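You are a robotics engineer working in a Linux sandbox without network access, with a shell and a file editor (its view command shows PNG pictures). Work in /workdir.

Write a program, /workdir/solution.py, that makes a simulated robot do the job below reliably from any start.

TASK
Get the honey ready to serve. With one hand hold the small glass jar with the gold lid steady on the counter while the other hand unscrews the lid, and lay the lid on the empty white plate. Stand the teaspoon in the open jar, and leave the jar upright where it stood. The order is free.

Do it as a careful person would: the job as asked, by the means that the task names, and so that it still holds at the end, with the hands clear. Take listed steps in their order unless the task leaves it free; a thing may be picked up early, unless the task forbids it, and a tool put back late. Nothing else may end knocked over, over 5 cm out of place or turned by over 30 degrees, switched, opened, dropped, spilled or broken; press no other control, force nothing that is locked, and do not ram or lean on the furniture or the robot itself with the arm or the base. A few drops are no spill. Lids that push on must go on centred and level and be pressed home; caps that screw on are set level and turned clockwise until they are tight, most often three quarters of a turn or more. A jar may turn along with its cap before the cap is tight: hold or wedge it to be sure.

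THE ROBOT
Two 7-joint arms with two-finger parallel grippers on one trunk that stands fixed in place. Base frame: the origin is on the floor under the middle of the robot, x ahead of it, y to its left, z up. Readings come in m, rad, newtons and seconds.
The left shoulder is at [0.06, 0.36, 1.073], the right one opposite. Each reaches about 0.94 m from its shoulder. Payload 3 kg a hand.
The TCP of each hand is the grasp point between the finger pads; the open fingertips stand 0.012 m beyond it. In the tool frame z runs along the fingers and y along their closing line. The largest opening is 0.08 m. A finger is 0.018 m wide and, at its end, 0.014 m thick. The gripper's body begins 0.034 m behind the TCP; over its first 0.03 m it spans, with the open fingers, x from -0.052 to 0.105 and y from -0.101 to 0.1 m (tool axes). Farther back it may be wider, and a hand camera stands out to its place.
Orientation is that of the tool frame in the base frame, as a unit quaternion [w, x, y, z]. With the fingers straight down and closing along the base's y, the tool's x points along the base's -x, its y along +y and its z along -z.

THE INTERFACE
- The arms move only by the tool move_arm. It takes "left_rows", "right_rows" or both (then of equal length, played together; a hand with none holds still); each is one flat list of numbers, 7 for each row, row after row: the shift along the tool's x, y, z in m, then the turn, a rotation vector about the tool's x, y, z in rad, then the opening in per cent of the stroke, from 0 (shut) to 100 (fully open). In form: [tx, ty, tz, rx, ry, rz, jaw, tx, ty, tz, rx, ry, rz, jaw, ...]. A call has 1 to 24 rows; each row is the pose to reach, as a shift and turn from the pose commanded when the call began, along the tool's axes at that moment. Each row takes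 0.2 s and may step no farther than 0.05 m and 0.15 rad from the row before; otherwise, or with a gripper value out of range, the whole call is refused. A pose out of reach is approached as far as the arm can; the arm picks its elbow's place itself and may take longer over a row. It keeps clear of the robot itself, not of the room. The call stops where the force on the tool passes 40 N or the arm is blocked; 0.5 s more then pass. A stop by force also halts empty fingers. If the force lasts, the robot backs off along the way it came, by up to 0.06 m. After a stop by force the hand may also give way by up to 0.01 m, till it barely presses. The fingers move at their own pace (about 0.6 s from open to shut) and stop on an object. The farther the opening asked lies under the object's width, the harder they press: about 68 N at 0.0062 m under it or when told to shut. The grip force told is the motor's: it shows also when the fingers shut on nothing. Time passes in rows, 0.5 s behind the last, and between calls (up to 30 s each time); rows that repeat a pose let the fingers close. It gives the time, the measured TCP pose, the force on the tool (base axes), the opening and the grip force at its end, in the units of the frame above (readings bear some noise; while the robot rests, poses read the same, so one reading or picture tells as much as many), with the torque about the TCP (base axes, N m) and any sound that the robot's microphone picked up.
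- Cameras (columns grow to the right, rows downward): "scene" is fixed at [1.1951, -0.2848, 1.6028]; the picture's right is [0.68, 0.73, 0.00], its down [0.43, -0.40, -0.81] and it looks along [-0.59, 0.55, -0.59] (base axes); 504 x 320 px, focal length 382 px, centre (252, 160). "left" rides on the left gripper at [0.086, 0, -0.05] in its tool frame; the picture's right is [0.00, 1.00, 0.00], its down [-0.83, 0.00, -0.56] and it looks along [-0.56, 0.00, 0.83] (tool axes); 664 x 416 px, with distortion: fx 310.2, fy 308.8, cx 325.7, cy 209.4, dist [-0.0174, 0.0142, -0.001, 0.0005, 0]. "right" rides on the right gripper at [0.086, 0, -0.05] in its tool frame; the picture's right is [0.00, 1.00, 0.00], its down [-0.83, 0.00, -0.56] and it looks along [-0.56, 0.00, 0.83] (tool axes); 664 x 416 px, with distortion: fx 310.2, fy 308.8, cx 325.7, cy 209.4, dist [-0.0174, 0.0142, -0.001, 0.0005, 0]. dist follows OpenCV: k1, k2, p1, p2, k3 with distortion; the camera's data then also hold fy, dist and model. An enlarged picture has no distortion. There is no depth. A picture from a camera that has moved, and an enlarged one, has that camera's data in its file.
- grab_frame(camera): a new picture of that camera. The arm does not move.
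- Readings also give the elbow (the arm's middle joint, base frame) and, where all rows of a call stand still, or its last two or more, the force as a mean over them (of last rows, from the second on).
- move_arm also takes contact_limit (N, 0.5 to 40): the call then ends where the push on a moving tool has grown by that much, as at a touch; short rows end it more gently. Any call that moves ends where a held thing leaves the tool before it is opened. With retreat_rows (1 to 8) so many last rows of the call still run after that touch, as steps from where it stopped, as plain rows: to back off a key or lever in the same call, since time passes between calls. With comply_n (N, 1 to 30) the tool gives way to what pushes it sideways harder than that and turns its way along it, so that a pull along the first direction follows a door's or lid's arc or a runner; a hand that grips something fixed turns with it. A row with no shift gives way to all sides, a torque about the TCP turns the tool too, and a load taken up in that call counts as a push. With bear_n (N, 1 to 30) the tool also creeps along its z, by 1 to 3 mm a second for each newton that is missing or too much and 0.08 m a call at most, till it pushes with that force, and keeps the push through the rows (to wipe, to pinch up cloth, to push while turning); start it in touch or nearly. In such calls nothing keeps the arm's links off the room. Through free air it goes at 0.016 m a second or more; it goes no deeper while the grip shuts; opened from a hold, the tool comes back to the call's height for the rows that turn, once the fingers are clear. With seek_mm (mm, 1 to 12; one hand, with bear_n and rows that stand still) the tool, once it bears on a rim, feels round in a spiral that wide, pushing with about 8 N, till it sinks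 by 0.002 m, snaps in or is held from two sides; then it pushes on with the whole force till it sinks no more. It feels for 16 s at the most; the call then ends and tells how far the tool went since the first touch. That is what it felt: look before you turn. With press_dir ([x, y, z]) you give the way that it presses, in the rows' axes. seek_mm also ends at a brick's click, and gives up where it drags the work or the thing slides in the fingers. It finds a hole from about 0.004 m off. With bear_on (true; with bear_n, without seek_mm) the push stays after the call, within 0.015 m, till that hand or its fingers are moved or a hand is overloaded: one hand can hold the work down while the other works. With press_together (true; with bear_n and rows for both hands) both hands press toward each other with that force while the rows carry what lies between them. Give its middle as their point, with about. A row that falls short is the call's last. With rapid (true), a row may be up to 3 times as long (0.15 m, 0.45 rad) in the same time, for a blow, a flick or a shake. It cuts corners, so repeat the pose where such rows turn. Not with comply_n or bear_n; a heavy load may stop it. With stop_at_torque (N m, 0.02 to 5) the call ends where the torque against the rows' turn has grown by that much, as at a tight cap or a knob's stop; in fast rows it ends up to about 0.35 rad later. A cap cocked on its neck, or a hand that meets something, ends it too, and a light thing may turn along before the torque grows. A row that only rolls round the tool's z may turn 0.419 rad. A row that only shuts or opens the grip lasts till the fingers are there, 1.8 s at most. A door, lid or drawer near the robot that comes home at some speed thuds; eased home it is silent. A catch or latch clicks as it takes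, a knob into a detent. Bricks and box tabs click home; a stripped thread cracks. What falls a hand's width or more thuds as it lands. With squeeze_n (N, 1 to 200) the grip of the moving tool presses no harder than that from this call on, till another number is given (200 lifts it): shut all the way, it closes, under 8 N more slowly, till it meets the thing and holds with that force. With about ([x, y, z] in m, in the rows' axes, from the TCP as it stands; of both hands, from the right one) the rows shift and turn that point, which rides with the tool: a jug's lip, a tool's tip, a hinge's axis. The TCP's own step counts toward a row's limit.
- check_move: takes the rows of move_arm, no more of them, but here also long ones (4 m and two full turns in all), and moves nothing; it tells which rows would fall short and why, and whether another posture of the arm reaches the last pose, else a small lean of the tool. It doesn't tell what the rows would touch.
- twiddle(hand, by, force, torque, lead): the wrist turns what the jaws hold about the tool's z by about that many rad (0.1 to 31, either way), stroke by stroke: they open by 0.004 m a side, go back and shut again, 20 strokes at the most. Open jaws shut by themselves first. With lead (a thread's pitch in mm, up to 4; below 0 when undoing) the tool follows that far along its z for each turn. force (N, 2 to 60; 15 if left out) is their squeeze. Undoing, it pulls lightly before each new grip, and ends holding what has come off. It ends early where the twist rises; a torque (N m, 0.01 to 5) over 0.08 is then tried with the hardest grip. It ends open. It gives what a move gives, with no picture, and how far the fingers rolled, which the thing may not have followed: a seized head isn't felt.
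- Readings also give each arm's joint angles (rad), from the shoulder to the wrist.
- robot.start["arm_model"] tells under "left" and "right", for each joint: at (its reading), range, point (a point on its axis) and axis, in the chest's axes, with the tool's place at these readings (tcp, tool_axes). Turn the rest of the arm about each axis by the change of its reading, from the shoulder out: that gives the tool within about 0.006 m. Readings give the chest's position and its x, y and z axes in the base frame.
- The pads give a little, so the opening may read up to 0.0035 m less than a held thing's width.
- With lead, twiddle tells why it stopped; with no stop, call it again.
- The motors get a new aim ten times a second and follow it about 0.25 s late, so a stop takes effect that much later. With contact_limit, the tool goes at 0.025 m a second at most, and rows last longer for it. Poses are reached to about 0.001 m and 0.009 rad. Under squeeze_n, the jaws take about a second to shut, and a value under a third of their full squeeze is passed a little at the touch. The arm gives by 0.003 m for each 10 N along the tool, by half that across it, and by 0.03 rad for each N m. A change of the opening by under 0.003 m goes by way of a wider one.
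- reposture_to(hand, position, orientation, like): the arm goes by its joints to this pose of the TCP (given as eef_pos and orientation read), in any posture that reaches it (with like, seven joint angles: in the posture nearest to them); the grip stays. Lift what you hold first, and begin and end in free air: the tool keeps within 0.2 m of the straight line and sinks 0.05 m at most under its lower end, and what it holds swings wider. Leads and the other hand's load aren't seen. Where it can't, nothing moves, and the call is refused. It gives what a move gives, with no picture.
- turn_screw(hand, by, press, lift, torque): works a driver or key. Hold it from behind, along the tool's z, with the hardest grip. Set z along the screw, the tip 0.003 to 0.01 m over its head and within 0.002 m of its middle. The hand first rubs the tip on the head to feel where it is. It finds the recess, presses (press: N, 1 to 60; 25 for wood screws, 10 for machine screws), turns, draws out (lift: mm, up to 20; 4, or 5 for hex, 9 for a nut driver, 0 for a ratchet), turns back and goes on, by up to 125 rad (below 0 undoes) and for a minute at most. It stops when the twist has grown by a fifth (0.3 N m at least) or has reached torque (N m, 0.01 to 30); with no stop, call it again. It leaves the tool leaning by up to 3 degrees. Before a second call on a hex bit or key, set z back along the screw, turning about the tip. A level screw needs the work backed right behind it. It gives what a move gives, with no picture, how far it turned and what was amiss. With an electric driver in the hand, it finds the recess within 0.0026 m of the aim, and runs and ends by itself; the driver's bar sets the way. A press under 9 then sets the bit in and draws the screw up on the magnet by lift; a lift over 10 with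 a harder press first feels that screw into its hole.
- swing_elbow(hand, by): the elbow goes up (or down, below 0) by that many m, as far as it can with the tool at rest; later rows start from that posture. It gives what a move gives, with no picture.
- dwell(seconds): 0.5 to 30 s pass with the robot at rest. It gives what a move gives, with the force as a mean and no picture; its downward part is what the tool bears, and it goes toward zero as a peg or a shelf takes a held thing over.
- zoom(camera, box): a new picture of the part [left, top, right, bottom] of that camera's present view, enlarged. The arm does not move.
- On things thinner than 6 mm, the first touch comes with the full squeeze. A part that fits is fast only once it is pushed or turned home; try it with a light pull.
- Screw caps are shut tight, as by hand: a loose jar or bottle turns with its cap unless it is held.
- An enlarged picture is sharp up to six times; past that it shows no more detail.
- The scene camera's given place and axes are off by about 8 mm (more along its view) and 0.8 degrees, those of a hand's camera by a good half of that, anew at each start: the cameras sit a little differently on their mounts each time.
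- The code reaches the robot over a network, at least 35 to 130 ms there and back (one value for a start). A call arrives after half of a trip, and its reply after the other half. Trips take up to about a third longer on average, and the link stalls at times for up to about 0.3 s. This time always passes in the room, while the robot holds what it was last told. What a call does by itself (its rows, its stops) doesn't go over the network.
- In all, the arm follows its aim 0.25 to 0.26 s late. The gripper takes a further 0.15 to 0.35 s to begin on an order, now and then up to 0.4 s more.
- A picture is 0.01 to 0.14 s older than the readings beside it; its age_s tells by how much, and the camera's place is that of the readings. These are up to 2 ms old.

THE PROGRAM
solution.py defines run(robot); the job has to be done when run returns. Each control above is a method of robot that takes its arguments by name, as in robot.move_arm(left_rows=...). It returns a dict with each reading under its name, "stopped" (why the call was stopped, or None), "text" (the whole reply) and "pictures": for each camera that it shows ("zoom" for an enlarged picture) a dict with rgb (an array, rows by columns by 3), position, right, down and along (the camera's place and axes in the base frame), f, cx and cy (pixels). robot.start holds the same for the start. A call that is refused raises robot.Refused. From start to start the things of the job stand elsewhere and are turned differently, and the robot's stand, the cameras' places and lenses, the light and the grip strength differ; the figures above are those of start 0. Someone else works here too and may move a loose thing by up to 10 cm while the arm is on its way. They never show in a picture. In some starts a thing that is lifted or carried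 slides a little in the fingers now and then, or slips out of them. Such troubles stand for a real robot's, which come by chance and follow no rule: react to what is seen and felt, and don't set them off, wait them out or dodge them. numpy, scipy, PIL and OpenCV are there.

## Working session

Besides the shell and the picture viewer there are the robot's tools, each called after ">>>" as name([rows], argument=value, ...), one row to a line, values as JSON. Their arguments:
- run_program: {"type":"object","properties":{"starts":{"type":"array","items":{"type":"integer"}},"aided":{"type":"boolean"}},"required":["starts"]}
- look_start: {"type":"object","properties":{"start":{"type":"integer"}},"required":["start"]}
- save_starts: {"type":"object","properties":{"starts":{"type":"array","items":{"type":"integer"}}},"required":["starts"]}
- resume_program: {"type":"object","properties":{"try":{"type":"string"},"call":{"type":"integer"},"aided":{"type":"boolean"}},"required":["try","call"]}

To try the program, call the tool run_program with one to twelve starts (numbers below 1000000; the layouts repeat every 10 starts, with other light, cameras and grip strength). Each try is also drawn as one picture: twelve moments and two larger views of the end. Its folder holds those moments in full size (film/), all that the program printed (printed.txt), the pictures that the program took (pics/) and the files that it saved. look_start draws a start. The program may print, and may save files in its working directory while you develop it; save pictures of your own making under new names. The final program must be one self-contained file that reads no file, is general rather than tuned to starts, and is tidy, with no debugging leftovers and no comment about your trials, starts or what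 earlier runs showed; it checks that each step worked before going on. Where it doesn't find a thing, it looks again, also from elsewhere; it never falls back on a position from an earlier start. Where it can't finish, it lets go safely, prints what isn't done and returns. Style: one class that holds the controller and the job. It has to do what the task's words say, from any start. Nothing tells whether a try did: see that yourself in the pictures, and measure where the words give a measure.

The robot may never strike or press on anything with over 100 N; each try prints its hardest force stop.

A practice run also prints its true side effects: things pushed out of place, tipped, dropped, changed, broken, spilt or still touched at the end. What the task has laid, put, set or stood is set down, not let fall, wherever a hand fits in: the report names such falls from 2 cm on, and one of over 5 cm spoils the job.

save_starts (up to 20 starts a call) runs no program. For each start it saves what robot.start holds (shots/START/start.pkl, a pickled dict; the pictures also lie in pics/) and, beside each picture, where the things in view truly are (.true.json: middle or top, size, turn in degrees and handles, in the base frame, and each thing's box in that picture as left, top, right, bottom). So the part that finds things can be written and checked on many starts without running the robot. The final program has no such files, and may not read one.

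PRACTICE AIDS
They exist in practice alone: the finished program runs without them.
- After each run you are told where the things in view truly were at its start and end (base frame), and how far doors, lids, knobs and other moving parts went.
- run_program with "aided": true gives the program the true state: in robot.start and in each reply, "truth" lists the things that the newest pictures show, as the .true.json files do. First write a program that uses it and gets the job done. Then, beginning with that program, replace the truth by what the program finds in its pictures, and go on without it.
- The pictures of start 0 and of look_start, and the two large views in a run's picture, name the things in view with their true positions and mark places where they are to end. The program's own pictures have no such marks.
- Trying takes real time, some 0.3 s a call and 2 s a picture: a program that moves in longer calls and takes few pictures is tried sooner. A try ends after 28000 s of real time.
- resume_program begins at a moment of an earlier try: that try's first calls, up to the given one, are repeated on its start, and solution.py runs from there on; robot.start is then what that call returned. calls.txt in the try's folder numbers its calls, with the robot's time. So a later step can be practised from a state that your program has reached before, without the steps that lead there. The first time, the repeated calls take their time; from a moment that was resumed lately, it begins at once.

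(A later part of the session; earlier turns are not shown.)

```bash
cd /workdir; cat src/35_find.py
```

```text
    # ------------------------------------------------------ finding things

    @staticmethod
    def offsets(cell, reach):
        """The x and y of a square stencil's cells from its middle."""
        steps = np.arange(-round(reach / cell), round(reach / cell) + 1) * cell
        return np.meshgrid(steps, steps)

    @staticmethod
    def blur(image, sigma):
        return cv2.GaussianBlur(image, (0, 0), sigma)

    @staticmethod
    def mean_under(image, seen, stencil, share=0.6):
        """Mean of what is seen under the stencil at each cell; NaN where less than that share is seen."""
        stencil, seen = (stencil / stencil.sum()).astype(np.float32), seen.astype(np.float32)
        cover = cv2.filter2D(seen, -1, stencil, borderType=cv2.BORDER_CONSTANT)
        total = cv2.filter2D(image * seen, -1, stencil, borderType=cv2.BORDER_CONSTANT)
        return total / np.where(cover > share, cover, np.nan)

    @staticmethod
    def peak(scores, points):
        """The highest score and its x and y."""
        scores = np.nan_to_num(scores, nan=-1.0)
        best = np.unravel_index(np.argmax(scores), scores.shape)
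        return float(scores[best]), points[best][:2]

    @staticmethod
    def brightness(view):
        return np.log(cv2.cvtColor(view.rgb, cv2.COLOR_RGB2GRAY).astype(np.float32) + 10)

    @staticmethod
    def yellowness(view):
        red, green, blue = cv2.split(np.log(view.rgb.astype(np.float32) + 8))
        tint = green - blue - 0.5 * abs(red - green)
        return np.clip((tint - np.percentile(tint, 30)) / 0.5, 0, 1)

    def window(self, near, reach, cell, height=0.0):
        """A grid round a place, or over the whole area."""
        if near is None:
            return self.grid(AREA_CORNER, AREA_SIZE, cell, height)
        return self.grid(near[:2] - reach, (2 * reach, 2 * reach), cell, height)

    def blend(self, views, points, measure):
        """Mean of measure(view) over the views, the sharper ones counting more, and where any sees well."""
        total, weights, well_seen = 0.0, 1e-9, False
        for view in views:
            values, seen = measure(view)
            coarseness = self.coarseness(view, points)
            weight = seen * (0.001 / coarseness) ** 3
            total, weights = total + values * weight, weights + weight
            well_seen = well_seen | (seen & (coarseness < 0.003))
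        return (total / weights).astype(np.float32), well_seen

    def map_counter(self, views):
        """Note where the counter is bare: only there do views from different places show the same specks."""
        points = self.window(None, 0, 0.002)
        total, squares, weights, weight_squares = np.zeros((4, *points.shape[:2]), np.float32)
        for view in views:
            bright, seen = self.sample(view, self.brightness(view), points)
            seen &= self.blur((bright > np.log(252)).astype(np.float32), 3) < 0.1
            specks = self.blur(bright, 1.5) - self.blur(bright, 4)
            weight = (seen * np.clip(2 - self.coarseness(view, points) / 0.003, 0, 1)).astype(np.float32)
            specks *= weight / np.sqrt(self.blur(specks ** 2, 5) + 0.015 ** 2)
            total, squares = total + specks, squares + specks ** 2
            weights, weight_squares = weights + weight, weight_squares + weight ** 2
        agreement = self.blur(total ** 2 - squares, 7) / (self.blur(weights ** 2 - weight_squares, 7) + 0.1)
        bare = cv2.resize(agreement, self.bare.shape[::-1], interpolation=cv2.INTER_AREA) > 0.35
        bare = cv2.morphologyEx(bare.astype(np.uint8), cv2.MORPH_OPEN, np.ones((5, 5)))
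        self.bare = cv2.morphologyEx(bare, cv2.MORPH_CLOSE, np.ones((5, 5))) > 0
        self.front = np.percentile(self.window(None, 0, MAP_CELL)[self.bare, 0], 1)

    def find_lid(self, views, top, near=None):
        """Middle of the gold lid whose top is that high over the counter, or None."""
        cell = 0.002
        points = self.window(near, 0.2, cell, top - LID_HEIGHT / 2)
        gold, seen = self.blend(views, points, lambda view: self.sample(view, self.yellowness(view), points))
        radius = np.hypot(*self.offsets(cell, 0.06))
        score, middle = self.peak(self.mean_under(gold, seen, radius < LID_RADIUS, 0.45) - 1.5
                                  * self.mean_under(gold, seen, abs(radius - 0.053) < 0.007, 0.3), points)
        self.debug = [score]
        if score < 0.35:
            return None
        cell = 0.0004
        points = self.window(middle, 0.08, cell, top)
        x, y = self.offsets(cell, 0.066)

        def fit(view):
            away = self.eye(view)[0] - self.spot(middle, top)
            outline = np.minimum.reduce([
                np.hypot(x - away[0] * part, y - away[1] * part) - (LID_RADIUS - 0.0008) * (1 - part)
                for part in np.linspace(0, LID_HEIGHT / (away[2] + LID_HEIGHT), 8)])
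            gold, seen = self.sample(view, self.yellowness(view), points)
            edge = (self.mean_under(gold, seen, abs(outline + 0.002) < 0.002, 0.5)
                    - self.mean_under(gold, seen, abs(outline - 0.002) < 0.002, 0.5))
            self.debug.append(self.peak(edge, points)[0])
            return self.peak(edge, points)

        fits = map(fit, sorted(views, key=lambda view: self.coarseness(view, self.spot(middle, top))))
        return next((exact for score, exact in fits if score > 0.3 and np.linalg.norm(exact - middle) < 0.015), None)

    def find_plate(self, views, near=None):
        """Middle of the plain disc with a crisp rim of the plate's size, or None."""
        cell = 0.002
        points = self.window(near, 0.26, cell, PLATE_HEIGHT)

        def speckle(view):
            bright, seen = self.sample(view, self.blur(self.brightness(view), 0.6), points)
            return np.minimum(abs(self.blur(bright, 1.0) - self.blur(bright, 2.5)) / 0.02, 1), seen

        specks, seen = self.blend(views, points, speckle)
        radius = np.hypot(*self.offsets(cell, 0.14))
        plain = (self.mean_under(specks, seen, abs(radius - 0.125) < 0.015, 0.3)
                 - self.mean_under(specks, seen, radius < 0.08, 0.3))
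        score, middle = self.peak(np.where(plain > 0.2, self.rings(views, points, cell, PLATE_RADIUS), 0), points)
        self.debug = score
        return middle if score > 0.55 else None

    def edge_marks(self, view, points, sigma, faint):
        """The lie of edges on a grid, as cosine and sine of twice their normal's angle; faint ones count less."""
        bright, seen = self.sample(view, self.brightness(view), points)
        dy, dx = np.gradient(self.blur(bright, sigma))
        energy = dx * dx + dy * dy + faint ** 2
        return np.array([(dx * dx - dy * dy) / energy, 2 * dx * dy / energy]), seen

    def lengthwise(self, straight, slanted, azimuth):
        """How much such edges run along an azimuth."""
        cos, sin, _ = self.heading(2 * azimuth).astype(np.float32)
        return -cos * straight - sin * slanted

    def rings(self, views, points, cell, radius):
        """For each point of a grid, how much the edges at that distance run round it; half a ring in sight will do."""
        (straight, slanted), seen = self.blend(views, points, lambda view: self.edge_marks(view, points, 0.7, 0.04))
        x, y = self.offsets(cell, radius + 0.005)
        ring, angle = abs(np.hypot(x, y) - radius) < 0.0022, 2 * np.arctan2(y, x)
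        cover, *edges = (cv2.filter2D(np.float32(marks * seen), -1, np.float32(ring * way / ring.sum()),
                                      borderType=cv2.BORDER_CONSTANT)
                         for marks, way in ((1, 1), (straight, np.cos(angle)), (slanted, np.sin(angle))))
        return sum(edges) / np.maximum(cover, 0.5)

    def find_mouth(self, views, near=None):
        """Middle of the open jar, by the rings of its mouth, neck, shoulder and foot, or None."""
        cell = 0.0007 if near is not None else 0.001
        scores = sum(share * self.rings(views, self.window(near, 0.17, cell, height), cell, radius)
                     for height, radius, share in JAR_RINGS)
        points = self.window(near, 0.17, cell)
        score, middle = self.peak(scores, points)
        rival = scores[np.linalg.norm(points[..., :2] - middle, axis=2) > 0.08].max()
        self.debug = score, rival
        return middle if score > max(0.15, 1.6 * rival) else None

    def spoon_marks(self, view, points):
        """Darkness, glints and the lie of edges on a grid, each against its surroundings."""
        rows, columns = points.shape[:2]
        fine = cv2.resize(points, (2 * columns, 2 * rows), interpolation=cv2.INTER_LINEAR)
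        bright, seen = self.sample(view, self.brightness(view), fine)
        dull = cv2.morphologyEx(bright, cv2.MORPH_OPEN, cv2.getStructuringElement(cv2.MORPH_ELLIPSE, (9, 9)))
        dy, dx = np.gradient(self.blur(bright, 0.9))
        energy = self.blur(dx * dx + dy * dy, 2) + 0.015 ** 2
        marks = np.dstack([-dull, np.minimum(bright - dull, 0.5), (dx * dx - dy * dy) / energy, 2 * dx * dy / energy])
        marks = cv2.resize(marks, (columns, rows), interpolation=cv2.INTER_AREA)
        seen = cv2.erode(seen[::2, ::2].astype(np.float32), np.ones((3, 3)))
        marks -= self.blur(marks * seen[..., None], 15) / (self.blur(seen, 15)[..., None] + 1e-6)
        marks[..., 0] = np.clip(marks[..., 0], -0.15, 0.5)
        return np.moveaxis(marks, 2, 0), seen > 0

    def past_jar(self, view):
        """The view without what the jar hides."""
        balls = np.array([self.spot(self.at["jar"], height) for height in (0.02, 0.05, 0.08)])
        reach = np.minimum(view.reach, self.sight_range(view, balls, np.full(3, JAR_RADIUS + 0.005)))
        return SimpleNamespace(**{**vars(view), "reach": reach})

    def find_spoon(self, views, near=None):
        """The x and y of the lying spoon's middle and the azimuth from its handle to its bowl, or None."""
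        cell = 0.002
        points = self.window(near, 0.2, cell, SPOON_HEIGHT / 2)
        points = points[:, (points[0, :, 0] > self.front + 0.01) & (points[0, :, 0] < FARTHEST)]
        (dark, glints, straight, slanted), seen = self.blend(
            views, points, lambda view: self.spoon_marks(self.past_jar(view), points))
        seen &= self.room_at(points) > 0
        x, y = self.offsets(cell, 0.09)
        beliefs = [(place, -0.4) for place in self.false_spoons]
        if "spoon" in self.things:
            beliefs.append((self.at["spoon"], 0.5))

        def fit(azimuth):
            cos, sin, _ = self.heading(azimuth)
            along, across = x * cos + y * sin, abs(y * cos - x * sin)
            oval = np.hypot((along - 0.0485) / 0.0215, across / 0.0145)
            shaft = (along > -SPOON_LENGTH / 2) & (along < 0.024)
            bowl, handle = (self.mean_under(marks, seen, inside, 0.8) - self.mean_under(marks, seen, beside, 0.5)
                            for marks, inside, beside in (
                                (4 * dark + 12 * glints, oval < 1, abs(oval - 1.6) < 0.3),
                                (3 * dark + 8 * glints + 3 * self.lengthwise(straight, slanted, azimuth),
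                                 shaft * np.clip(3 - across / cell, 0, 1), shaft & (abs(across - 0.0125) < 0.0035))))
            scores = np.minimum(bowl, handle) + 0.3 * np.maximum(bowl, handle)
            self.maps[azimuth] = scores.copy(), points
            for place, bonus in beliefs:
                if self.heading(place[2]) @ self.heading(azimuth) > 0.97:
                    scores += bonus * (np.linalg.norm(points[..., :2] - place[:2], axis=2) < 0.02)
            return (*self.peak(scores, points), azimuth)

        self.maps = {}
        rough = max(map(fit, range(0, 360, 6)), key=lambda result: result[0])[2]
        score, middle, azimuth = max(map(fit, rough + np.arange(-4, 5)), key=lambda result: result[0])
        self.debug = score
        return np.append(middle, azimuth) if score > (1.5 if near is None else 2.0) else None

    def spoon_in_jar(self, view):
        """Whether a view from above shows crisp detail inside the jar and a handle that hides part of its rim."""
        radii = np.arange(0.004, 0.031, 0.0003)
        ways = np.array([self.heading(azimuth) for azimuth in range(-4, 364)])
        points = self.spot(self.at["jar"], JAR_HEIGHT) + ways[:, None] * radii[:, None]
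        bright = self.brightness(view)
        detail, _ = self.sample(view, abs(self.blur(bright, 1.2) - self.blur(bright, 2.5)), points[:, radii < 0.019])
        rim, _ = self.sample(view, self.blur(bright, 0.7), points[:, radii > 0.022])
        rings = np.convolve(abs(np.diff(rim, axis=1)).mean(axis=1), np.ones(9), "valid")
        self.debug = np.percentile(detail, 95), np.median(detail), rings.min() / np.median(rings)
        return bool(np.percentile(detail, 95) > 0.03 and rings.min() < 0.45 * np.median(rings))

    def find_held_tip(self, empty, view, pose):
        """The held spoon's tip in the tool frame, or None, by the detail that it adds to a still camera's view."""
        change = self.brightness(view) - self.brightness(empty)
        change = abs(self.blur(change, 0.8) - self.blur(change, 2.5))
        noise = np.percentile(change, 30) * 2
        change = np.clip((self.blur(change, 1.2) - noise) / (0.02 + noise), 0, 1) * (view.reach >= empty.reach)
        eye = pose[1].T @ (self.eye(view)[0] - pose[0])
        length = np.linalg.norm(self.spoon_in_hand - SPOON_PIVOT)
        back, across = np.meshgrid(np.arange(0, 0.077, 0.002), np.arange(-17, 18) * 0.002, indexing="ij")
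        handle, fits = (back > BOWL_LENGTH) & (abs(across) < 0.011), []
        for angle in np.arctan2(*self.spoon_in_hand[::2]) + np.radians(np.arange(-70, 45)):
            way = np.array([np.sin(angle), 0, np.cos(angle)])
            aside = np.cross(way, eye - length * way)
            aside /= np.linalg.norm(aside)
            local = SPOON_PIVOT + (length - back)[..., None] * way + across[..., None] * aside
            strip, _ = self.sample(view, change, pose[0] + local @ pose[1].T)
            bowl, halo, beside = (np.hypot((back - BOWL_LENGTH / 2) / (BOWL_LENGTH / 2 + out),
                                           across / (np.hypot(BOWL_WIDTH / 2 * aside[1], 0.005) + out)) < 1
                                  for out in (0.002, 0.007, 0.015))
            stands_out = strip[bowl].mean() - strip[beside & ~halo & ~handle].mean()
            goes_on = (strip * handle).max(axis=1)[handle.any(axis=1)].mean()
            fits.append((stands_out * goes_on, SPOON_PIVOT + length * way))
        score, tip = max(fits, key=lambda fit: fit[0])
        self.debug = score
        self.maps = change
        return tip if score > 0.3 else None

    def find(self, name, views, near=None):
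        if name == "jar":
            return self.find_mouth(views, near) if self.jar_open else self.find_lid(views, LID_TOP, near)
        if name == "lid":
            return self.find_lid(views, LID_HEIGHT + PLATE_WELL / 2, near)
        return self.find_plate(views, near) if name == "plate" else self.find_spoon(views, near)
```

```bash
cd /workdir; cat src/00_head.py src/10_kin.py src/20_motion.py
```

```text
"""Open the honey jar, lay its lid on the plate and stand the teaspoon in the jar."""
import functools
import itertools
from types import SimpleNamespace

import cv2
import numpy as np
from scipy.optimize import least_squares
from scipy.spatial.transform import Rotation

HANDS = ("left", "right")
CAMERAS = HANDS + ("scene",)
SIDE = {"left": 1, "right": -1}
OTHER = {"left": "right", "right": "left"}
UP = np.array([0.0, 0.0, 1.0])

# The part of the room that is mapped (least x and y, size in x and y) and a first guess of its height.
AREA_CORNER, AREA_SIZE = np.array([0.25, -0.75]), np.array([1.1, 1.6])
AREA_MIDDLE = AREA_CORNER + AREA_SIZE / 2
USUAL_COUNTER, FARTHEST = 0.9, 1.1
MAP_CELL, CLUTTER_HEIGHT = 0.01, 0.12

# Sizes of the things, in m.
JAR_RADIUS, JAR_HEIGHT, JAR_FLOOR = 0.035, 0.096, 0.004
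LID_RADIUS, LID_HEIGHT, LID_TOP, THREAD_PITCH = 0.030, 0.014, 0.099, 0.004
PLATE_RADIUS, PLATE_HEIGHT, PLATE_WELL, PLATE_FOOT = 0.099, 0.020, 0.006, 0.047
SPOON_LENGTH, SPOON_HEIGHT, BOWL_LENGTH, BOWL_WIDTH = 0.140, 0.014, 0.043, 0.029
BULK = {"jar": (JAR_RADIUS, LID_TOP), "plate": (PLATE_RADIUS, PLATE_HEIGHT), "lid": (LID_RADIUS, PLATE_HEIGHT),
        "spoon": (0.015, SPOON_HEIGHT)}
# The rings that the jar's glass shows: height, radius and how much each counts.
JAR_RINGS = ((0.095, 0.025, 0.4), (0.077, 0.024, 0.2), (0.065, 0.033, 0.2), (0.001, 0.032, 0.2))

# The gripper as balls in the tool frame: x, y, z, radius.
HAND_BALLS = np.array(
    [(0, y, z, 0.025) for y in (-0.078, -0.04, 0, 0.04, 0.078) for z in (-0.06, -0.085)]
    + [(-0.034, 0, -0.055, 0.019), (0.093, 0, -0.067, 0.021), (0.05, 0, -0.09, 0.02),
       (0, -0.058, -0.122, 0.032), (0, 0.09, -0.1, 0.015)])
OPENING = 0.08
FINGER_TIP, FINGER_HALF_WIDTH, FINGER_THICKNESS = 0.012, 0.009, 0.014
CAMERA_AT, CAMERA_DIP = np.array([0.086, 0.0, -0.05]), 34.0

# Poses of the left hand that show the counter, mirrored for the right: x, y, azimuth, pitch, camera up.
TOUR = ((0.62, 0.36, -70, 90, False), (0.55, 0.27, 80, 56, True), (0.78, 0.14, 10, 56, True),
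        (0.52, 0.07, 10, 56, True))
# The jar is held from the side, under its shoulder; the lid slantwise, so that the hands clear each other.
HOLD_PITCH, HOLD_HEIGHT, LID_PITCH, WIDEST_SWING = 8, 0.06, 55, 35
# Where both hands can work best, and how far from a shoulder a fallen thing is easily picked up.
WORK_SPOT, EASY_REACH = np.array([0.58, 0.0]), 0.76
# Ways to take the spoon's handle: the hand's lean from upright, and whether its camera is over the bowl.
SPOON_GRIPS = ((25, True), (40, True), (10, True), (25, False), (10, False))
LEVER_GRIP, WIDEST_SWEEP, SPOON_PIVOT = (44, True), 60, np.array([0.0, 0.0, 0.006])
# The fingers come along the handle if they can, else askew, and at last from the bowl's side.
SKEWS = ((0,), (30, -30), (55, -55), (180,), (150, -150, 125, -125))
GRIP_WIDTHS = {"jar": (0.064, 0.073), "lid": (0.054, 0.063), "spoon": (0.003, 0.012)}
SQUEEZE, BACK_OFF, HOVER, CARRY_LIFT = 60, 0.075, 0.16, 0.02
HOME_SLACK = {"jar": 0.015, "plate": 0.042}
MOST_STEPS, MOST_FAILURES_IN_A_ROW, MOST_FETCHES = 200, 4, 25

# Raised by a step that did not work out; it may be tried again after a new look.
Setback = RuntimeError


class HoneyJob:
    """Controller, perception and job of the two-armed robot."""

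    def __init__(self, robot):
        self.robot = robot
        self.state = dict(robot.start)
        self.rng = np.random.default_rng(0)
        self.chains = {hand: self.read_chain(hand) for hand in HANDS}
        self.jaw = {hand: OPENING for hand in HANDS}
        self.load = {hand: np.zeros((0, 4)) for hand in HANDS}
        self.mounts = {camera: np.zeros(6) for camera in CAMERAS}
        self.counter = USUAL_COUNTER
        self.bare = np.zeros(self.window(None, 0, MAP_CELL).shape[:2], bool)
        self.room = np.zeros(self.bare.shape)
        self.front = AREA_CORNER[0]
        # Where each thing is (the spoon with its azimuth), its bulk, and which things want a new look near where.
        self.at, self.things, self.unsure = {}, {}, {}
        self.false_spoons = []
        self.held, self.grip_width = dict.fromkeys(HANDS), dict.fromkeys(HANDS)
        self.spoon_in_hand, self.tries_with_spoon, self.fetches = None, 0, 0
        self.homes = {}
        self.lid_turned = self.plate_turned = 0
        self.surveyed = self.jar_open = self.lid_set_down = self.spoon_stands = self.inspected = False

    # ------------------------------------------------------------ geometry

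    @staticmethod
    def heading(azimuth):
        """Level unit vector at that many degrees from the base's x."""
        return np.array([np.cos(np.radians(azimuth)), np.sin(np.radians(azimuth)), 0.0])

    @staticmethod
    def turn(axis, degrees):
        return Rotation.from_rotvec(np.radians(degrees) * np.asarray(axis, float)).as_matrix()

    @classmethod
    def aim(cls, azimuth, pitch, camera_up=True):
        """Tool axes with the fingers along azimuth, pitched down, and closing level."""
        ahead, pitch = cls.heading(azimuth), np.radians(pitch)
        z = np.cos(pitch) * ahead - np.sin(pitch) * UP
        x = (np.sin(pitch) * ahead + np.cos(pitch) * UP) * (1 if camera_up else -1)
        return np.column_stack([x, np.cross(z, x), z])

    def spot(self, xy, height=0.0):
        """The point that high over the counter."""
        return np.array([xy[0], xy[1], self.counter + height])

    # ---------------------------------------------------------- kinematics

    def read_chain(self, hand):
        model = self.robot.start["arm_model"][hand]
        chest = np.array(self.robot.start["chest position"])
        chest_axes = np.array(self.robot.start["chest axes"])
        axes = np.array(model["axis"]) @ chest_axes
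        axes /= np.linalg.norm(axes, axis=1, keepdims=True)
        low, high = np.array(model["range"]).T
        tool = Rotation.from_matrix((np.array(model["tool_axes"]) @ chest_axes).T).as_matrix()
        return {"at": np.array(model["at"]), "low": low, "high": high, "axes": axes, "tool": tool,
                "points": chest + np.array(model["point"]) @ chest_axes,
                "tcp": chest + np.array(model["tcp"]) @ chest_axes,
                "skew": np.cross(np.eye(3)[None], axes[:, None, :])}

    def forward(self, hand, joints):
        """TCP places, tool axes, joint points and joint axes for rows of joint angles."""
        chain = self.chains[hand]
        change = np.atleast_2d(joints) - chain["at"]
        count = len(change)
        spin, shift = np.broadcast_to(np.eye(3), (count, 3, 3)), np.zeros((count, 3))
        points, axes = np.empty((count, 7, 3)), np.empty((count, 7, 3))
        for j, (point, axis, skew) in enumerate(zip(chain["points"], chain["axes"], chain["skew"])):
            points[:, j], axes[:, j] = spin @ point + shift, spin @ axis
            angle = change[:, j, None, None]
            spin = spin @ (np.eye(3) + np.sin(angle) * skew + (1 - np.cos(angle)) * (skew @ skew))
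            shift = points[:, j] - spin @ point
        return spin @ chain["tcp"] + shift, spin @ chain["tool"], points, axes

    def inverse(self, hand, place, tool, joints, steps):
        """Joint angles near the given ones for these poses, and which of them arrive."""
        chain = self.chains[hand]
        for step in range(steps + 1):
            tcp, now, points, axes = self.forward(hand, joints)
            twist = Rotation.from_matrix(tool @ now.transpose(0, 2, 1)).as_rotvec()
            error = np.hstack([place - tcp, 0.25 * twist])
            if step == steps:
                return joints, np.linalg.norm(error, axis=1) < 0.0015
            jacobian = np.concatenate([np.cross(axes, tcp[:, None] - points), 0.25 * axes], axis=2)
            normal = jacobian.transpose(0, 2, 1) @ jacobian + 2e-4 * np.eye(6)
            change = (jacobian @ np.linalg.solve(normal, error[..., None]))[..., 0]
            change *= np.minimum(1, 0.4 / (np.abs(change).max(axis=1, keepdims=True) + 1e-9))
            joints = np.clip(joints + change, chain["low"] + 0.03, chain["high"] - 0.03)

    def balls(self, hand, joints, jaw=None):
        """Balls round the arm, and round the hand with its load: (centres, radii) of each."""
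        tcp, tool, points, axes = self.forward(hand, joints)
        shoulder, elbow, wrist = points[:, 1], points[:, 3], points[:, 5]
        hinge, inward, fingers = axes[:, 3], -SIDE[hand] * axes[:, 5], tool[:, :, 2]
        back = axes[:, 4] * np.sign(np.sum(axes[:, 4] * (elbow - wrist), axis=1))[:, None]
        arm = [((shoulder + elbow) / 2, 0.07), (elbow + 0.06 * hinge, 0.06), (elbow - 0.06 * hinge, 0.06),
               (wrist + 0.28 * back, 0.06), (wrist + 0.21 * back + 0.02 * inward, 0.06),
               (wrist + 0.14 * back + 0.07 * inward, 0.042), (wrist + 0.07 * back + 0.085 * inward, 0.042),
               (wrist + 0.08 * inward, 0.054), (wrist + 0.03 * inward, 0.056), (wrist - 0.008 * inward, 0.052),
               (tcp - 0.25 * fingers, 0.047), (tcp - 0.2 * fingers, 0.046), (tcp - 0.145 * fingers, 0.046)]
        half = (self.jaw[hand] if jaw is None else jaw) / 2
        local = np.vstack([HAND_BALLS, self.load[hand]]
                          + [[(0, side * (half + 0.007), 0, 0.011), (0, side * (half + 0.012), -0.022, 0.012)]
                             for side in (-1, 1)])
        return ((np.stack([centre for centre, _ in arm], axis=1), np.array([radius for _, radius in arm])),
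                (tcp[:, None] + local[:, :3] @ tool.transpose(0, 2, 1), local[:, 3]))

    def whole_arm(self, hand, joints=None, with_hand=True):
        """Centres and radii of all balls of an arm in one posture."""
        parts = self.balls(hand, self.joints(hand) if joints is None else joints)[:1 + with_hand]
        return np.vstack([centres[0] for centres, _ in parts]), np.concatenate([radii for _, radii in parts])

    @staticmethod
    def gap_to_posts(centres, radii, posts):
        """Least gap of each set of balls to upright cylinders (x, y, radius, top)."""
        if len(posts) == 0:
            return np.ones(len(centres))
        posts = np.array(posts)
        out = np.linalg.norm(centres[:, :, None, :2] - posts[:, :2], axis=3) - posts[:, 2]
        over = centres[:, :, None, 2] - posts[:, 3]
        return (np.hypot(np.maximum(out, 0), np.maximum(over, 0)) - radii[:, None]).min(axis=(1, 2))

    def room_at(self, points):
        """Level distance of points from the nearest part of the counter that is not known to be free."""
        cells = np.clip(np.rint((points[..., :2] - AREA_CORNER) / MAP_CELL), 0, np.array(self.room.shape[::-1]) - 1)
        return self.room[cells[..., 1].astype(int), cells[..., 0].astype(int)]

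    def clearance(self, hand, joints, touching=(), jaw=None, other=None):
        """Least gaps of the arm's links and of the hand to everything that is known.

        The hand may touch what `touching` names. `other` is the other arm's
        posture if not its present one, or False if it will be out of the way.
        """
        gaps = []
        for (centres, radii), skip in zip(self.balls(hand, joints, jaw), ((), touching)):
            posts = [post for name, thing in self.things.items() if name not in skip for post in thing]
            gap = self.gap_to_posts(centres, radii, posts)
            over_clutter = np.maximum(centres[..., 2] - self.counter - CLUTTER_HEIGHT, 0)
            gap = np.minimum(gap, (np.hypot(self.room_at(centres), over_clutter) - radii).min(axis=1))
            if "counter" not in skip:
                gap = np.minimum(gap, (centres[..., 2] - radii).min(axis=1) - self.counter)
            if other is not False:
                far, far_radii = self.whole_arm(OTHER[hand], other, "hand" not in skip)
                square = (centres ** 2).sum(axis=2)[..., None] + (far ** 2).sum(axis=1) - 2 * centres @ far.T
                gap = np.minimum(gap, (np.sqrt(np.abs(square)) - radii[:, None] - far_radii).min(axis=(1, 2)))
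            gaps.append(gap)
        return gaps

    def comfort(self, hand, joints, **setting):
        """1 for a posture with room all round, below 0 for one that must not be taken."""
        chain = self.chains[hand]
        arm_gap, hand_gap = self.clearance(hand, joints, **setting)
        to_limit = np.minimum(joints - chain["low"], chain["high"] - joints).min(axis=1)
        return np.minimum.reduce([(arm_gap - 0.015) / 0.03, (hand_gap - 0.003) / 0.015, (to_limit - 0.08) / 0.2,
                                  (joints[:, 3] - 0.55) / 0.35, np.ones(len(joints))])

    def rate(self, hand, paths, start=None, seeds=14, **setting):
        """Follow each path (equally many poses) with the arm, from its best posture or from `start`.

        Gives each path's score (below 0 if it can't be followed) and its joint angles at every pose.
        """
        chain = self.chains[hand]
        places = np.array([[place for place, _ in path] for path in paths])
        tools = np.array([[tool for _, tool in path] for path in paths])
        if start is None:
            spread = self.rng.uniform(-1, 1, (seeds, 7)) * [0.9, 0.4, 1.1, 0.5, 2.6, 0.9, 2.6]
            start = np.vstack([self.joints(hand), np.array([0.3, 0.2, 0, 1.8, 0, 1.2, -0.7]) + spread])
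        start = np.clip(np.atleast_2d(start), chain["low"], chain["high"])
        which, joints = np.repeat(np.arange(len(paths)), len(start)), np.tile(start, (len(paths), 1))
        least, trail = np.ones(len(which)), np.zeros((len(which), 0, 7))
        for k in range(places.shape[1]):
            if len(which):
                after, arrived = self.inverse(hand, places[which, k], tools[which, k], joints, 12 if k else 36)
                least = np.minimum(least, self.comfort(hand, after, **setting))
                keep = arrived & (least > 0) & ((k == 0) | (np.abs(after - joints).max(axis=1) < 1.0))
                trail = np.concatenate([trail, after[:, None]], axis=1)[keep]
                which, joints, least = which[keep], after[keep], least[keep]
        scores, postures = np.full(len(paths), -1.0), np.zeros((len(paths), places.shape[1], 7))
        if len(which):
            elbow_high = self.forward(hand, trail[:, 0])[2][:, 3, 2] - chain["points"][1, 2]
            effort = np.abs(trail[:, 0] - self.joints(hand)).sum(axis=1) * (0.08 if self.held[hand] else 0.02)
            liking = least + 0.5 * elbow_high - 0.1 * trail[:, 0, 2] ** 2 - effort
            for n in np.argsort(liking):
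                scores[which[n]], postures[which[n]] = 2 + least[n] - effort[n], trail[n]
        return scores, postures

    def choose(self, hand, paths, merit=0.0, **setting):
        """Index and joint angles of the best path, or None."""
        scores, postures = self.rate(hand, paths, **setting)
        if scores.max() <= 0:
            return None
        best = int(np.argmax(np.where(scores > 0, scores + merit, -np.inf)))
        return best, postures[best]

    # -------------------------------------------------------------- motion

    def call(self, control, **arguments):
        reply = getattr(self.robot, control)(**arguments)
        self.state.update(reply)
        return reply

    def joints(self, hand):
        return np.array(self.state[hand + "_joint angles"])

    def pose(self, hand):
        w, x, y, z = self.state[hand + "_orientation"]
        return np.array(self.state[hand + "_eef_pos"]), Rotation.from_quat([x, y, z, w]).as_matrix()

    def width(self, hand):
        return self.state[hand + "_gripper_width"]

    @staticmethod
    def between(first, last, step=0.04, turn=0.12):
        """Evenly spaced poses after the first up to the last."""
        twist = Rotation.from_matrix(first[1].T @ last[1]).as_rotvec()
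        count = int(max(1, np.ceil(np.linalg.norm(last[0] - first[0]) / step), np.ceil(np.linalg.norm(twist) / turn)))
        return [(first[0] + part * (last[0] - first[0]), first[1] @ Rotation.from_rotvec(part * twist).as_matrix())
                for part in np.arange(1, count + 1) / count]

    def along(self, corners, step):
        """Closely spaced poses through several corners, after the first."""
        return [pose for first, last in zip(corners, corners[1:]) for pose in self.between(first, last, step)]

    def play(self, hand, poses, **options):
        """Run through closely spaced poses; gives why the robot stopped early, or None."""
        place, tool = self.pose(hand)
        for first in range(0, len(poses), 24):
            batch = poses[first:first + 24]
            rows = [float(value) for to, axes in batch
                    for value in (*(tool.T @ (to - place)), *Rotation.from_matrix(tool.T @ axes).as_rotvec(),
                                  100 * self.jaw[hand] / OPENING)]
            stopped = self.call("move_arm", **{hand + "_rows": rows}, **options)["stopped"]
            if stopped:
                return stopped
            place, tool = batch[-1]
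        return None

    def move(self, hand, place, tool=None, step=0.03, turn=0.12, **options):
        """Straight line to a pose; gives why the robot stopped early, or None."""
        now = self.pose(hand)
        poses = self.between(now, (place, now[1] if tool is None else tool), step, turn)
        return self.play(hand, poses + poses[-1:], **options)

    def shift(self, hand, by, **options):
        return self.move(hand, self.pose(hand)[0] + by, **options)

    def set_jaw(self, hand, opening, squeeze=200):
        """Open or shut the fingers in place; gives the width they end at."""
        self.jaw[hand] = opening
        self.play(hand, [self.pose(hand)] * 4, squeeze_n=squeeze)
        return self.width(hand)

    def edge_risk(self, points):
        """0 where a thing that falls stays on the counter, rising to 1 over the counter's edge."""
        return np.maximum(1 - (points[..., 0] - self.front) / (0.06 + 0.8 * (points[..., 2] - self.counter)), 0)

    def route(self, hand, goal, boldness):
        """Postures that lead to the goal with room to spare, a load low, near and over the counter; or None."""
        chain, start = self.chains[hand], self.joints(hand)
        vias = start + self.rng.uniform(0.1, 0.9, (160, 2, 1)).cumsum(axis=1) / 1.5 * (goal - start)
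        vias += self.rng.normal(0, boldness, (160, 1, 7)) * self.rng.uniform(0.2, 1, (160, 1, 1))
        vias[:, :, 1] -= self.rng.uniform(0, 0.6, (160, 1))
        vias[0] = [start + (goal - start) / 3, goal - (goal - start) / 3]
        vias = np.clip(vias, chain["low"] + 0.06, chain["high"] - 0.06)
        corners = np.concatenate([np.tile(start, (160, 1, 1)), vias, np.tile(goal, (160, 1, 1))], axis=1)
        legs = np.diff(corners, axis=1)
        samples = corners[:, :-1, None] + np.linspace(0.1, 1, 10)[:, None] * legs[:, :, None]
        from_ends = [np.abs(samples - end).max(axis=3).reshape(160, -1) for end in (start, goal)]
        at_ends = np.minimum(*self.clearance(hand, np.array([start, goal])))
        wanted = np.minimum.reduce([gap - 0.004 + 0.04 * far for gap, far in zip(at_ends, from_ends)]).clip(None, 0.05)
        lengths = np.linalg.norm(legs * [1.5, 1.5, 1.2, 1.2, 0.8, 0.8, 0.4], axis=2).sum(axis=1)
        if self.held[hand]:
            places, tools, _, _ = self.forward(hand, samples.reshape(-1, 7))
            loads = (places + tools @ self.load[hand][-1, :3]).reshape(160, -1, 3)
            too_far = np.maximum(np.linalg.norm(loads - chain["points"][1], axis=2) - EASY_REACH, 0)
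            lengths += (20 * (loads[..., 2] + too_far) + 15 * self.edge_risk(loads)).mean(axis=1)
        for group in np.split(np.argsort(lengths), [1, 20, 60]):
            gaps = np.minimum(*self.clearance(hand, samples[group].reshape(-1, 7))).reshape(len(group), -1)
            for n in group[(gaps >= wanted[group]).all(axis=1)]:
                return corners[n, [0, 3]] if n == 0 else corners[n]
        return None

    def travel(self, hand, goal):
        """Go through free air to a posture, by the joints."""
        stride = 0.7
        for boldness in (0.2, 0.4, 0.4, 0.7, 0.7, 1.0):
            corners = self.route(hand, goal, boldness)
            if corners is None:
                continue
            try:
                for first, last in zip(corners, corners[1:]):
                    count = int(np.ceil(np.abs((last - first) * [1, 1, 1, 1, 0.7, 0.7, 0.4]).max() / stride + 1e-6))
                    for joints in np.linspace(first, last, count + 1)[1:]:
                        self.reposture(hand, joints)
                return
            except self.robot.Refused:
                stride *= 0.6
        raise Setback(f"no free way for the {hand} arm")

    def reposture(self, hand, joints):
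        place, tool, _, _ = self.forward(hand, joints)
        x, y, z, w = Rotation.from_matrix(tool[0]).as_quat().tolist()
        reply = self.call("reposture_to", hand=hand, position=place[0].tolist(), orientation=[w, x, y, z],
                          like=joints.tolist())
        self.check_free(hand, reply["stopped"])

    def go_to_best(self, hand, poses, merit=0.0):
        """Travel to the best of several poses in free air; gives its index."""
        choice = self.choose(hand, [[pose] for pose in poses], merit)
        if choice is None:
            raise Setback(f"the {hand} arm reaches none of the wanted poses")
        self.travel(hand, choice[1][0])
        return choice[0]

    def park(self, hand):
        """Take an arm up and out of the other's way."""
        if self.held[hand] == "jar":
            self.let_go(hand)
        place = self.spot((0.42, 0.42 * SIDE[hand]), 0.34)
        if np.linalg.norm(self.pose(hand)[0] - place) > 0.02:
            self.go_to_best(hand, [(place, self.aim(0, 90, camera_up=False))])
```

```bash
cd /workdir; cat src/30_camera.py src/40_track.py src/50_handle.py
```

```text
    # ------------------------------------------------------------- cameras

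    def read_picture(self, camera, picture):
        """A view: the picture, its camera's data and the balls of the robot that may hide things."""
        fingers = [self.pose(hand)[0] + self.pose(hand)[1] @ (0, side * (self.width(hand) / 2 + out), back)
                   for hand in HANDS for side in (-1, 1)
                   for out, back in ((0.006, 0.004), (0.008, -0.01), (0.014, -0.024), (0.018, -0.038))]
        centres, radii = zip(*(self.whole_arm(hand) for hand in HANDS), (fingers, np.full(len(fingers), 0.0135)))
        view = SimpleNamespace(
            camera=camera, rgb=np.ascontiguousarray(picture["rgb"]), position=np.array(picture["position"]),
            axes=np.column_stack([picture["right"], picture["down"], picture["along"]]),
            focal=np.array([picture["f"], picture.get("fy") or picture["f"]]),
            centre=np.array([picture["cx"], picture["cy"]]) - 0.5,
            lens=np.array(picture["dist"] if picture.get("dist") is not None else np.zeros(5), float))
        view.size = np.array(view.rgb.shape[1::-1])
        view.reach = self.sight_range(view, np.vstack(centres), np.concatenate(radii))
        return view

    def sight_range(self, view, centres, radii):
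        """How far each pixel sees before one of these balls is in the way."""
        coarse = view.size // 4
        pixels = (np.dstack(np.meshgrid(*map(np.arange, coarse))).reshape(-1, 2) + 0.5) * view.size / coarse
        eye, rays = self.rays(view, pixels)
        apart = np.linalg.norm(centres - eye, axis=1) > radii + 0.025
        away, radii = centres[apart] - eye, radii[apart]
        ranges = np.linalg.norm(away, axis=1)
        reach = np.where(rays @ away.T > np.sqrt(ranges ** 2 - radii ** 2), ranges, 9.0).min(axis=1)
        reach = cv2.erode(reach.reshape(coarse[::-1]).astype(np.float32), np.ones((3, 3)))
        return cv2.resize(reach, view.size.tolist(), interpolation=cv2.INTER_NEAREST)

    def look(self, camera):
        self.call("dwell", seconds=0.5)
        return self.read_picture(camera, self.call("grab_frame", camera=camera)["pictures"][camera])

    def look_closer(self, view, point, size):
        """An enlarged picture, about that many m high, round a point in a view just taken."""
        half = size / 2 * view.focal[0] / np.linalg.norm(point - view.position) * view.size / view.size[1]
        half = np.minimum(half, view.size / 2)
        middle = np.clip(self.project(view, point), half, view.size - half)
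        reply = self.call("zoom", camera=view.camera, box=[*(middle - half).tolist(), *(middle + half).tolist()])
        return self.read_picture(view.camera, reply["pictures"]["zoom"])

    def look_from_afar(self, place, size=0.34):
        return self.look_closer(self.look("scene"), self.spot(place), size)

    def eye(self, view):
        """Place and axes of a view's camera, corrected for how it sits on its mount."""
        mount = self.mounts[view.camera]
        return view.position + view.axes @ mount[:3], view.axes @ Rotation.from_rotvec(mount[3:]).as_matrix()

    def project(self, view, points):
        """Pixels of points in the base frame; those behind the camera land outside the picture."""
        eye, axes = self.eye(view)
        local = (np.asarray(points) - eye) @ axes
        x, y = np.moveaxis(np.clip(local[..., :2] / np.maximum(local[..., 2:], 1e-6), -1.6, 1.6), -1, 0)
        k1, k2, p1, p2, k3 = view.lens
        square = x * x + y * y
        radial = 1 + square * (k1 + square * (k2 + square * k3))
        bent = np.stack([x * radial + 2 * p1 * x * y + p2 * (square + 2 * x * x),
                         y * radial + 2 * p2 * x * y + p1 * (square + 2 * y * y)], axis=-1)
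        return np.where(square[..., None] < 2.4, bent * view.focal + view.centre, -1e4)

    def rays(self, view, pixels):
        """The camera's place and unit vectors from it through the pixels."""
        eye, axes = self.eye(view)
        flat = (np.asarray(pixels, float) - view.centre) / view.focal
        flat = cv2.undistortPoints(flat.reshape(-1, 1, 2), np.eye(3), view.lens)[:, 0]
        rays = np.column_stack([flat, np.ones(len(flat))]) @ axes.T
        return eye, rays / np.linalg.norm(rays, axis=1, keepdims=True)

    def on_level(self, view, pixels, height=0.0):
        """Where the pixels' rays meet the level that high over the counter."""
        eye, rays = self.rays(view, pixels)
        return eye + rays * ((self.counter + height - eye[2]) / np.minimum(rays[:, 2], -1e-3))[:, None]

    def grid(self, corner, size, cell, height=0.0):
        """Points of a level grid; rows run along y and columns along x."""
        x, y = np.meshgrid(*(start + np.arange(round(extent / cell)) * cell for start, extent in zip(corner, size)))
        return np.dstack([x, y, np.full_like(x, self.counter + height)])

    def sample(self, view, image, points):
        """An image of this view at a grid of points, and which of them are in sight."""
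        pixels = self.project(view, points).astype(np.float32)
        ranges = np.linalg.norm(points - view.position, axis=-1)
        return (cv2.remap(image, pixels, None, cv2.INTER_LINEAR, borderMode=cv2.BORDER_REPLICATE),
                cv2.remap(view.reach, pixels, None, cv2.INTER_NEAREST) > ranges)

    def coarseness(self, view, points):
        """About how much of the counter one pixel covers at these points, in m."""
        away = points - self.eye(view)[0]
        depth = np.maximum(away @ view.axes[:, 2], 1e-3)
        return depth / view.focal[0] * np.sqrt(depth / np.abs(away[..., 2]))

    def landmarks(self, view):
        """Pixels and descriptors of the specks on the counter, described as seen from above."""
        cell = 0.0015
        points = self.grid(AREA_CORNER, AREA_SIZE, cell)
        gray, seen = self.sample(view, cv2.cvtColor(view.rgb, cv2.COLOR_RGB2GRAY), points)
        seen = cv2.erode((seen & (self.coarseness(view, points) < 0.004)).astype(np.uint8), np.ones((9, 9)))
        sift = cv2.SIFT_create(2500, contrastThreshold=0.02)
        specks = {speck.pt: cv2.KeyPoint(*speck.pt, speck.size, 0) for speck in sift.detect(gray, seen)}
        specks, descriptors = sift.compute(gray, list(specks.values()))
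        if len(specks) < 2:
            return np.zeros((0, 2)), np.zeros((0, 128), np.float32)
        places = AREA_CORNER + (np.array([speck.pt for speck in specks]) - 0.25) * cell
        return self.project(view, np.column_stack([places, np.full(len(places), self.counter)])), descriptors

    def pair_up(self, views):
        """For each two views, the pixels in both of specks that they share."""
        pairs = []
        marks = [(view, *self.landmarks(view)) for view in views]
        for (first, pixels, looks), (second, others, other_looks) in itertools.combinations(marks, 2):
            if min(len(pixels), len(others)) < 12:
                continue
            found = np.array([(best.queryIdx, best.trainIdx) for best, rival
                              in cv2.BFMatcher().knnMatch(looks, other_looks, k=2)
                              if best.distance < 0.75 * rival.distance]).reshape(-1, 2)
            if len(found) >= 12:
                here, there = pixels[found[:, 0]], others[found[:, 1]]
                _, agree = cv2.estimateAffine2D(self.on_level(first, here)[:, :2] * 1000,
                                                self.on_level(second, there)[:, :2] * 1000, ransacReprojThreshold=3)
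                agree = np.flatnonzero(agree)
                if len(agree) >= 12:
                    agree = self.rng.permutation(agree)[:80]
                    pairs.append((first, here[agree], second, there[agree]))
        return pairs

    def calibrate(self, views):
        """Fit the counter's height and the cameras' mounts so that the views agree on the counter."""
        pairs = self.pair_up(views)
        if not pairs:
            raise Setback("the views have nothing in common")

        def misfit(values):
            self.counter = values[0]
            self.mounts = dict(zip(CAMERAS, values[1:].reshape(-1, 6)))
            errors = [values[1:] / np.tile([0.005] * 3 + [0.01] * 3, len(CAMERAS))]
            for first, here, second, there in pairs:
                one, two = self.on_level(first, here), self.on_level(second, there)
                blur = np.hypot(self.coarseness(first, one), self.coarseness(second, two))
                errors.append(((one - two)[:, :2] / blur[:, None]).ravel())
            return np.concatenate(errors)

        start = np.concatenate([[self.counter]] + [self.mounts[camera] for camera in CAMERAS])
        return misfit(least_squares(misfit, start, loss="soft_l1", x_scale=0.01).x)

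    # ------------------------------------------------------- keeping track

    def note(self, name, place, margin=0.04):
        """Remember where a thing is, and its bulk as upright cylinders; the counter round it counts as free."""
        self.at[name] = place
        self.unsure.pop(name, None)
        radius, top = BULK[name]
        middles = [place] if name != "spoon" else [place[:2] + along * self.heading(place[2])[:2]
                                                   for along in np.linspace(-0.056, 0.056, 5)]
        self.things[name] = [(*middle, radius, self.counter + top) for middle in middles]
        if name == "jar" and self.spoon_stands:
            self.things[name].append((*place, 0.045, self.counter + SPOON_LENGTH + 0.005))
        cells = self.window(None, 0, MAP_CELL)[..., :2]
        for middle in middles:
            self.bare |= np.linalg.norm(cells - middle, axis=2) < radius + margin
        free = (self.bare | (cells[..., 0] < self.front + 0.04)).astype(np.uint8)
        self.room = cv2.distanceTransform(free, cv2.DIST_L2, 5) * MAP_CELL

    def apart(self, name, place):
        return np.linalg.norm(self.at[name][:2] - place[:2])

    def room_for(self, name, places):
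        """Level gap from each of these places to the other things and the clutter."""
        spots = np.array([self.spot(place) for place in places])
        posts = [post for other, thing in self.things.items() if other != name for post in thing]
        return np.minimum(self.gap_to_posts(spots[:, None], np.zeros(1), posts), self.room_at(spots))

    def free_spots(self, name, near, wanted_gap):
        """Free places on the counter: those near `near`, with room all round and clear of the edge first."""
        spots = self.grid((self.front + 0.08, -0.36), (0.85 - self.front - 0.08, 0.76), 0.04).reshape(-1, 3)[:, :2]
        gaps = self.room_for(name, spots)
        costs = (np.linalg.norm(spots - near[:2], axis=1) - 2 * np.minimum(gaps, wanted_gap)
                 - 1.5 * np.minimum(spots[:, 0] - self.front, wanted_gap))
        return [spots[n] for n in np.argsort(costs) if gaps[n] > 0.09]

    def free_hands(self):
        return [hand for hand in HANDS if not self.held[hand]]

    def holder_of(self, name):
        return next((hand for hand in HANDS if self.held[hand] == name), None)

    def tour(self, stray=0.0):
        """Views of the whole counter within reach, from places up to `stray` off the usual ones."""
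        views = []
        for hand in self.free_hands():
            if not self.held[OTHER[hand]]:
                self.park(OTHER[hand])
            for x, y, azimuth, pitch, camera_up in TOUR:
                place = self.spot((x, y * SIDE[hand]) + self.rng.uniform(-stray, stray, 2), 0.31)
                choice = self.choose(hand, [[(place, self.aim(azimuth * SIDE[hand], pitch, camera_up))]])
                if choice is not None:
                    self.travel(hand, choice[1][0])
                    views.append(self.look(hand))
        return views

    @staticmethod
    def viewpoint(target, tool, distance):
        """The pose with these tool axes from which the hand's camera has the target in the middle."""
        dip = np.radians(CAMERA_DIP)
        return target - tool @ (CAMERA_AT + distance * np.array([-np.sin(dip), 0, np.cos(dip)])), tool

    def look_at(self, place):
        """A list with a view of a place, as straight from above as a free hand can take it."""
        hands = sorted(self.free_hands(), key=lambda hand: -SIDE[hand] * place[1])
        for pitch, hand in itertools.product((90 - CAMERA_DIP, 40, 22), hands):
            in_the_way = len(hands) == 2 and np.linalg.norm(self.pose(OTHER[hand])[0][:2] - place) < 0.4
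            paths = [[self.viewpoint(self.spot(place), self.aim(azimuth, pitch), 0.32)]
                     for azimuth in range(-150, 181, 30)]
            choice = self.choose(hand, paths, seeds=6, other=False if in_the_way else None)
            if choice is not None:
                if in_the_way:
                    self.park(OTHER[hand])
                self.travel(hand, choice[1][0])
                return [self.look(hand)]
        return []

    def sight(self, name, view):
        """Take a last look at a thing; the step is off if the thing isn't where it was."""
        before = self.at[name]
        found = self.find(name, [view], before)
        if found is None:
            self.unsure[name] = before[:2]
            raise Setback(f"the {name} is not to be seen where it was")
        self.note(name, found)
        if self.apart(name, before) > 0.015 or name == "spoon" and np.cos(np.radians(found[2] - before[2])) < 0.97:
            raise Setback(f"the {name} is not where it was")

    def found_at_jar(self, name):
        """Look whether the lid is on the jar or the spoon in it, and note that."""
        views = self.look_at(self.at["jar"])
        if not views:
            raise Setback("no camera can look down on the jar")
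        if name == "lid":
            self.jar_open = self.find_lid(views, LID_TOP, self.at["jar"]) is None
            return not self.jar_open
        closer = self.look_closer(views[0], self.spot(self.at["jar"], JAR_HEIGHT), 0.12)
        self.sight("jar", views[0])
        self.spoon_stands = self.spoon_in_jar(closer)
        self.note("jar", self.at["jar"])
        return self.spoon_stands

    def searches(self, name, near):
        """Ever more views in which to look for a thing, and where in them: first round where it was."""
        views = []
        if name == "plate" and near is not None:
            views.append(self.look_from_afar(near))
            yield views, near
        for shift in ((0, 0), (0.09, 0.08), (0.06, -0.12), (-0.07, 0.02)) if near is not None else ():
            views += self.look_at(near + shift)
            if views:
                yield views, near
        yield views + self.tour(stray=0.05) + [self.look_from_afar(AREA_MIDDLE, 0.8)], None

    def locate(self):
        """Find a thing whose place is unsure."""
        name = next(name for name in BULK if name in self.unsure)
        near = self.unsure[name]
        if name in ("lid", "spoon") and near is not None and self.apart("jar", near) < 0.1:
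            if self.jar_open and self.found_at_jar(name):
                del self.unsure[name]
                return
        for views, place in self.searches(name, near):
            found = self.find(name, views, place)
            if found is not None:
                return self.note(name, found)
        raise Setback(f"the {name} is not to be seen")

    def survey(self):
        """Calibrate the cameras, map the counter and find the things."""
        views = [self.look(camera) for camera in CAMERAS] + [self.look_from_afar(AREA_MIDDLE, 0.6)]
        self.calibrate(views)
        views += self.tour()
        self.calibrate(views)
        self.map_counter(views)
        self.unsure = dict.fromkeys(("jar", "plate", "spoon"))
        self.surveyed = True
        for name in list(self.unsure):
            found = self.find(name, views)
            if found is None:
                return
            self.note(name, found, margin=0.04 + BULK[name][1])

    def inspect(self):
        self.unsure.update({name: self.at[name] for name in ("jar", "plate", "lid")})
        self.inspected = True

    # ------------------------------------------------------------ handling

    def way_in(self, place, tool):
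        """Three poses that lead to a grasp: down from a safe height, then along the fingers."""
        short = place - BACK_OFF * tool[:, 2]
        return [(np.append(short[:2], max(short[2] + 0.02, self.counter + HOVER)), tool), (short, tool), (place, tool)]

    def has_lost(self, hand):
        return bool(self.held[hand]) and self.width(hand) < max(0.002, self.grip_width[hand] - 0.025)

    def check_hold(self, hand):
        if self.has_lost(hand):
            raise Setback(f"the {self.held[hand]} has slipped out of the {hand} hand")

    def check_free(self, hand, stopped):
        """Check a move on which nothing should be met or lost; after a touch, the larger things want a new look."""
        self.check_hold(hand)
        if stopped:
            self.unsure.update({name: self.at[name] for name in ("jar", "plate") if name in self.at})
            raise Setback(f"the {hand} hand has met something: {stopped}")

    def free_move(self, hand, place, tool=None, **options):
        self.check_free(hand, self.move(hand, place, tool, **options))

    def touch_down(self, hand, depth, step=0.0015):
        """Lower the hand gently by up to that depth; tells whether it met something."""
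        stopped = self.shift(hand, -depth * UP, step=step, contact_limit=2.5)
        self.check_hold(hand)
        return bool(stopped)

    def grasp(self, hand, name):
        """Shut the fingers and check by their width that they have the thing."""
        least, most = GRIP_WIDTHS[name]
        if not least < self.set_jaw(hand, 0, SQUEEZE) < most:
            if name != "lid" or self.jar_open:
                self.unsure[name] = self.at[name][:2]
            raise Setback(f"the {hand} hand has not got the {name}")
        self.held[hand] = name
        self.grip_width[hand] = self.width(hand)

    def carry_lid(self, hand):
        place, tool = self.pose(hand)
        self.load[hand] = np.array([(*(tool.T @ (-LID_HEIGHT / 2 * UP)), LID_RADIUS)])
        self.things.pop("lid", None)
        self.lid_set_down = False

    def carry_spoon(self, hand, tip):
        """Remember that the hand has the spoon, with the tip at that place in the tool frame."""
        self.spoon_in_hand = tip
        self.load[hand] = np.array([(*(part * tip), 0.016) for part in (0.88, 0.65, 0.4)])
        self.things.pop("spoon", None)

    def let_go(self, hand):
        """Open the fingers and leave by the way in; what they held wants a new look."""
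        place, tool = self.pose(hand)
        name, load = self.held[hand], self.load[hand]
        if name and (name != "lid" or self.jar_open):
            self.unsure[name] = (place + tool @ load[-1, :3] if len(load) else place)[:2]
        self.held[hand], self.load[hand] = None, np.zeros((0, 4))
        if self.jaw[hand] < 0.01:
            self.set_jaw(hand, min(self.width(hand) + 0.018, OPENING))
        if place[2] < self.counter + HOVER - 0.01:
            for place, _ in self.way_in(place, tool)[1::-1]:
                self.move(hand, place, step=0.015)
        if self.jaw[hand] < OPENING:
            self.set_jaw(hand, OPENING)

    def put_away(self):
        """Lay the spoon or the lid on a free spot of the counter."""
        hand = self.holder_of("spoon") or self.holder_of("lid")
        name, pitch, camera_up, reach = self.held[hand], LID_PITCH, True, 0.0
        if name == "spoon":
            angle = np.degrees(np.arctan2(*self.spoon_in_hand[::2]))
            pitch, camera_up, reach = np.clip(abs(angle) + 8, 50, 130), angle > 0, 0.045
        self.park(OTHER[hand])
        azimuths = np.arange(-150, 181, 30)
        for spot in self.free_spots(name, (self.pose(hand)[0][:2] + WORK_SPOT) / 2, 0.2)[:30]:
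            paths = [[(self.spot(spot, height) - reach * self.heading(azimuth), self.aim(azimuth, pitch, camera_up))
                      for height in (HOVER, 0.08, 0.018)] for azimuth in azimuths]
            choice = self.choose(hand, paths, merit=np.cos(np.radians(azimuths + 20 * SIDE[hand])), seeds=6,
                                 touching=("counter",))
            if choice is not None:
                self.travel(hand, choice[1][0])
                self.touch_down(hand, HOVER - 0.06, step=0.005) or self.touch_down(hand, 0.06)
                return self.let_go(hand)
        raise Setback(f"there is no free spot for the {name}")

    def recover(self):
        """Get the hands clear after a setback; a lid or spoon that is still well held is kept."""
        for hand in sorted(HANDS, key=lambda hand: self.held[hand] == "jar"):
            name = self.held[hand]
            if (name == "spoon" or name == "lid" and self.jar_open) and not self.has_lost(hand):
                place = self.pose(hand)[0]
                over_jar = self.apart("jar", place) < 0.07
                rise = self.counter + (JAR_HEIGHT + SPOON_LENGTH if over_jar and name == "spoon" else HOVER) - place[2]
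                self.shift(hand, max(rise, 0) * UP, step=0.01)
                if not self.has_lost(hand):
                    continue
            elif name == "jar":
                self.shift(hand, -(CARRY_LIFT + 0.01) * UP, step=0.0015, contact_limit=2.5)
            self.let_go(hand)
```

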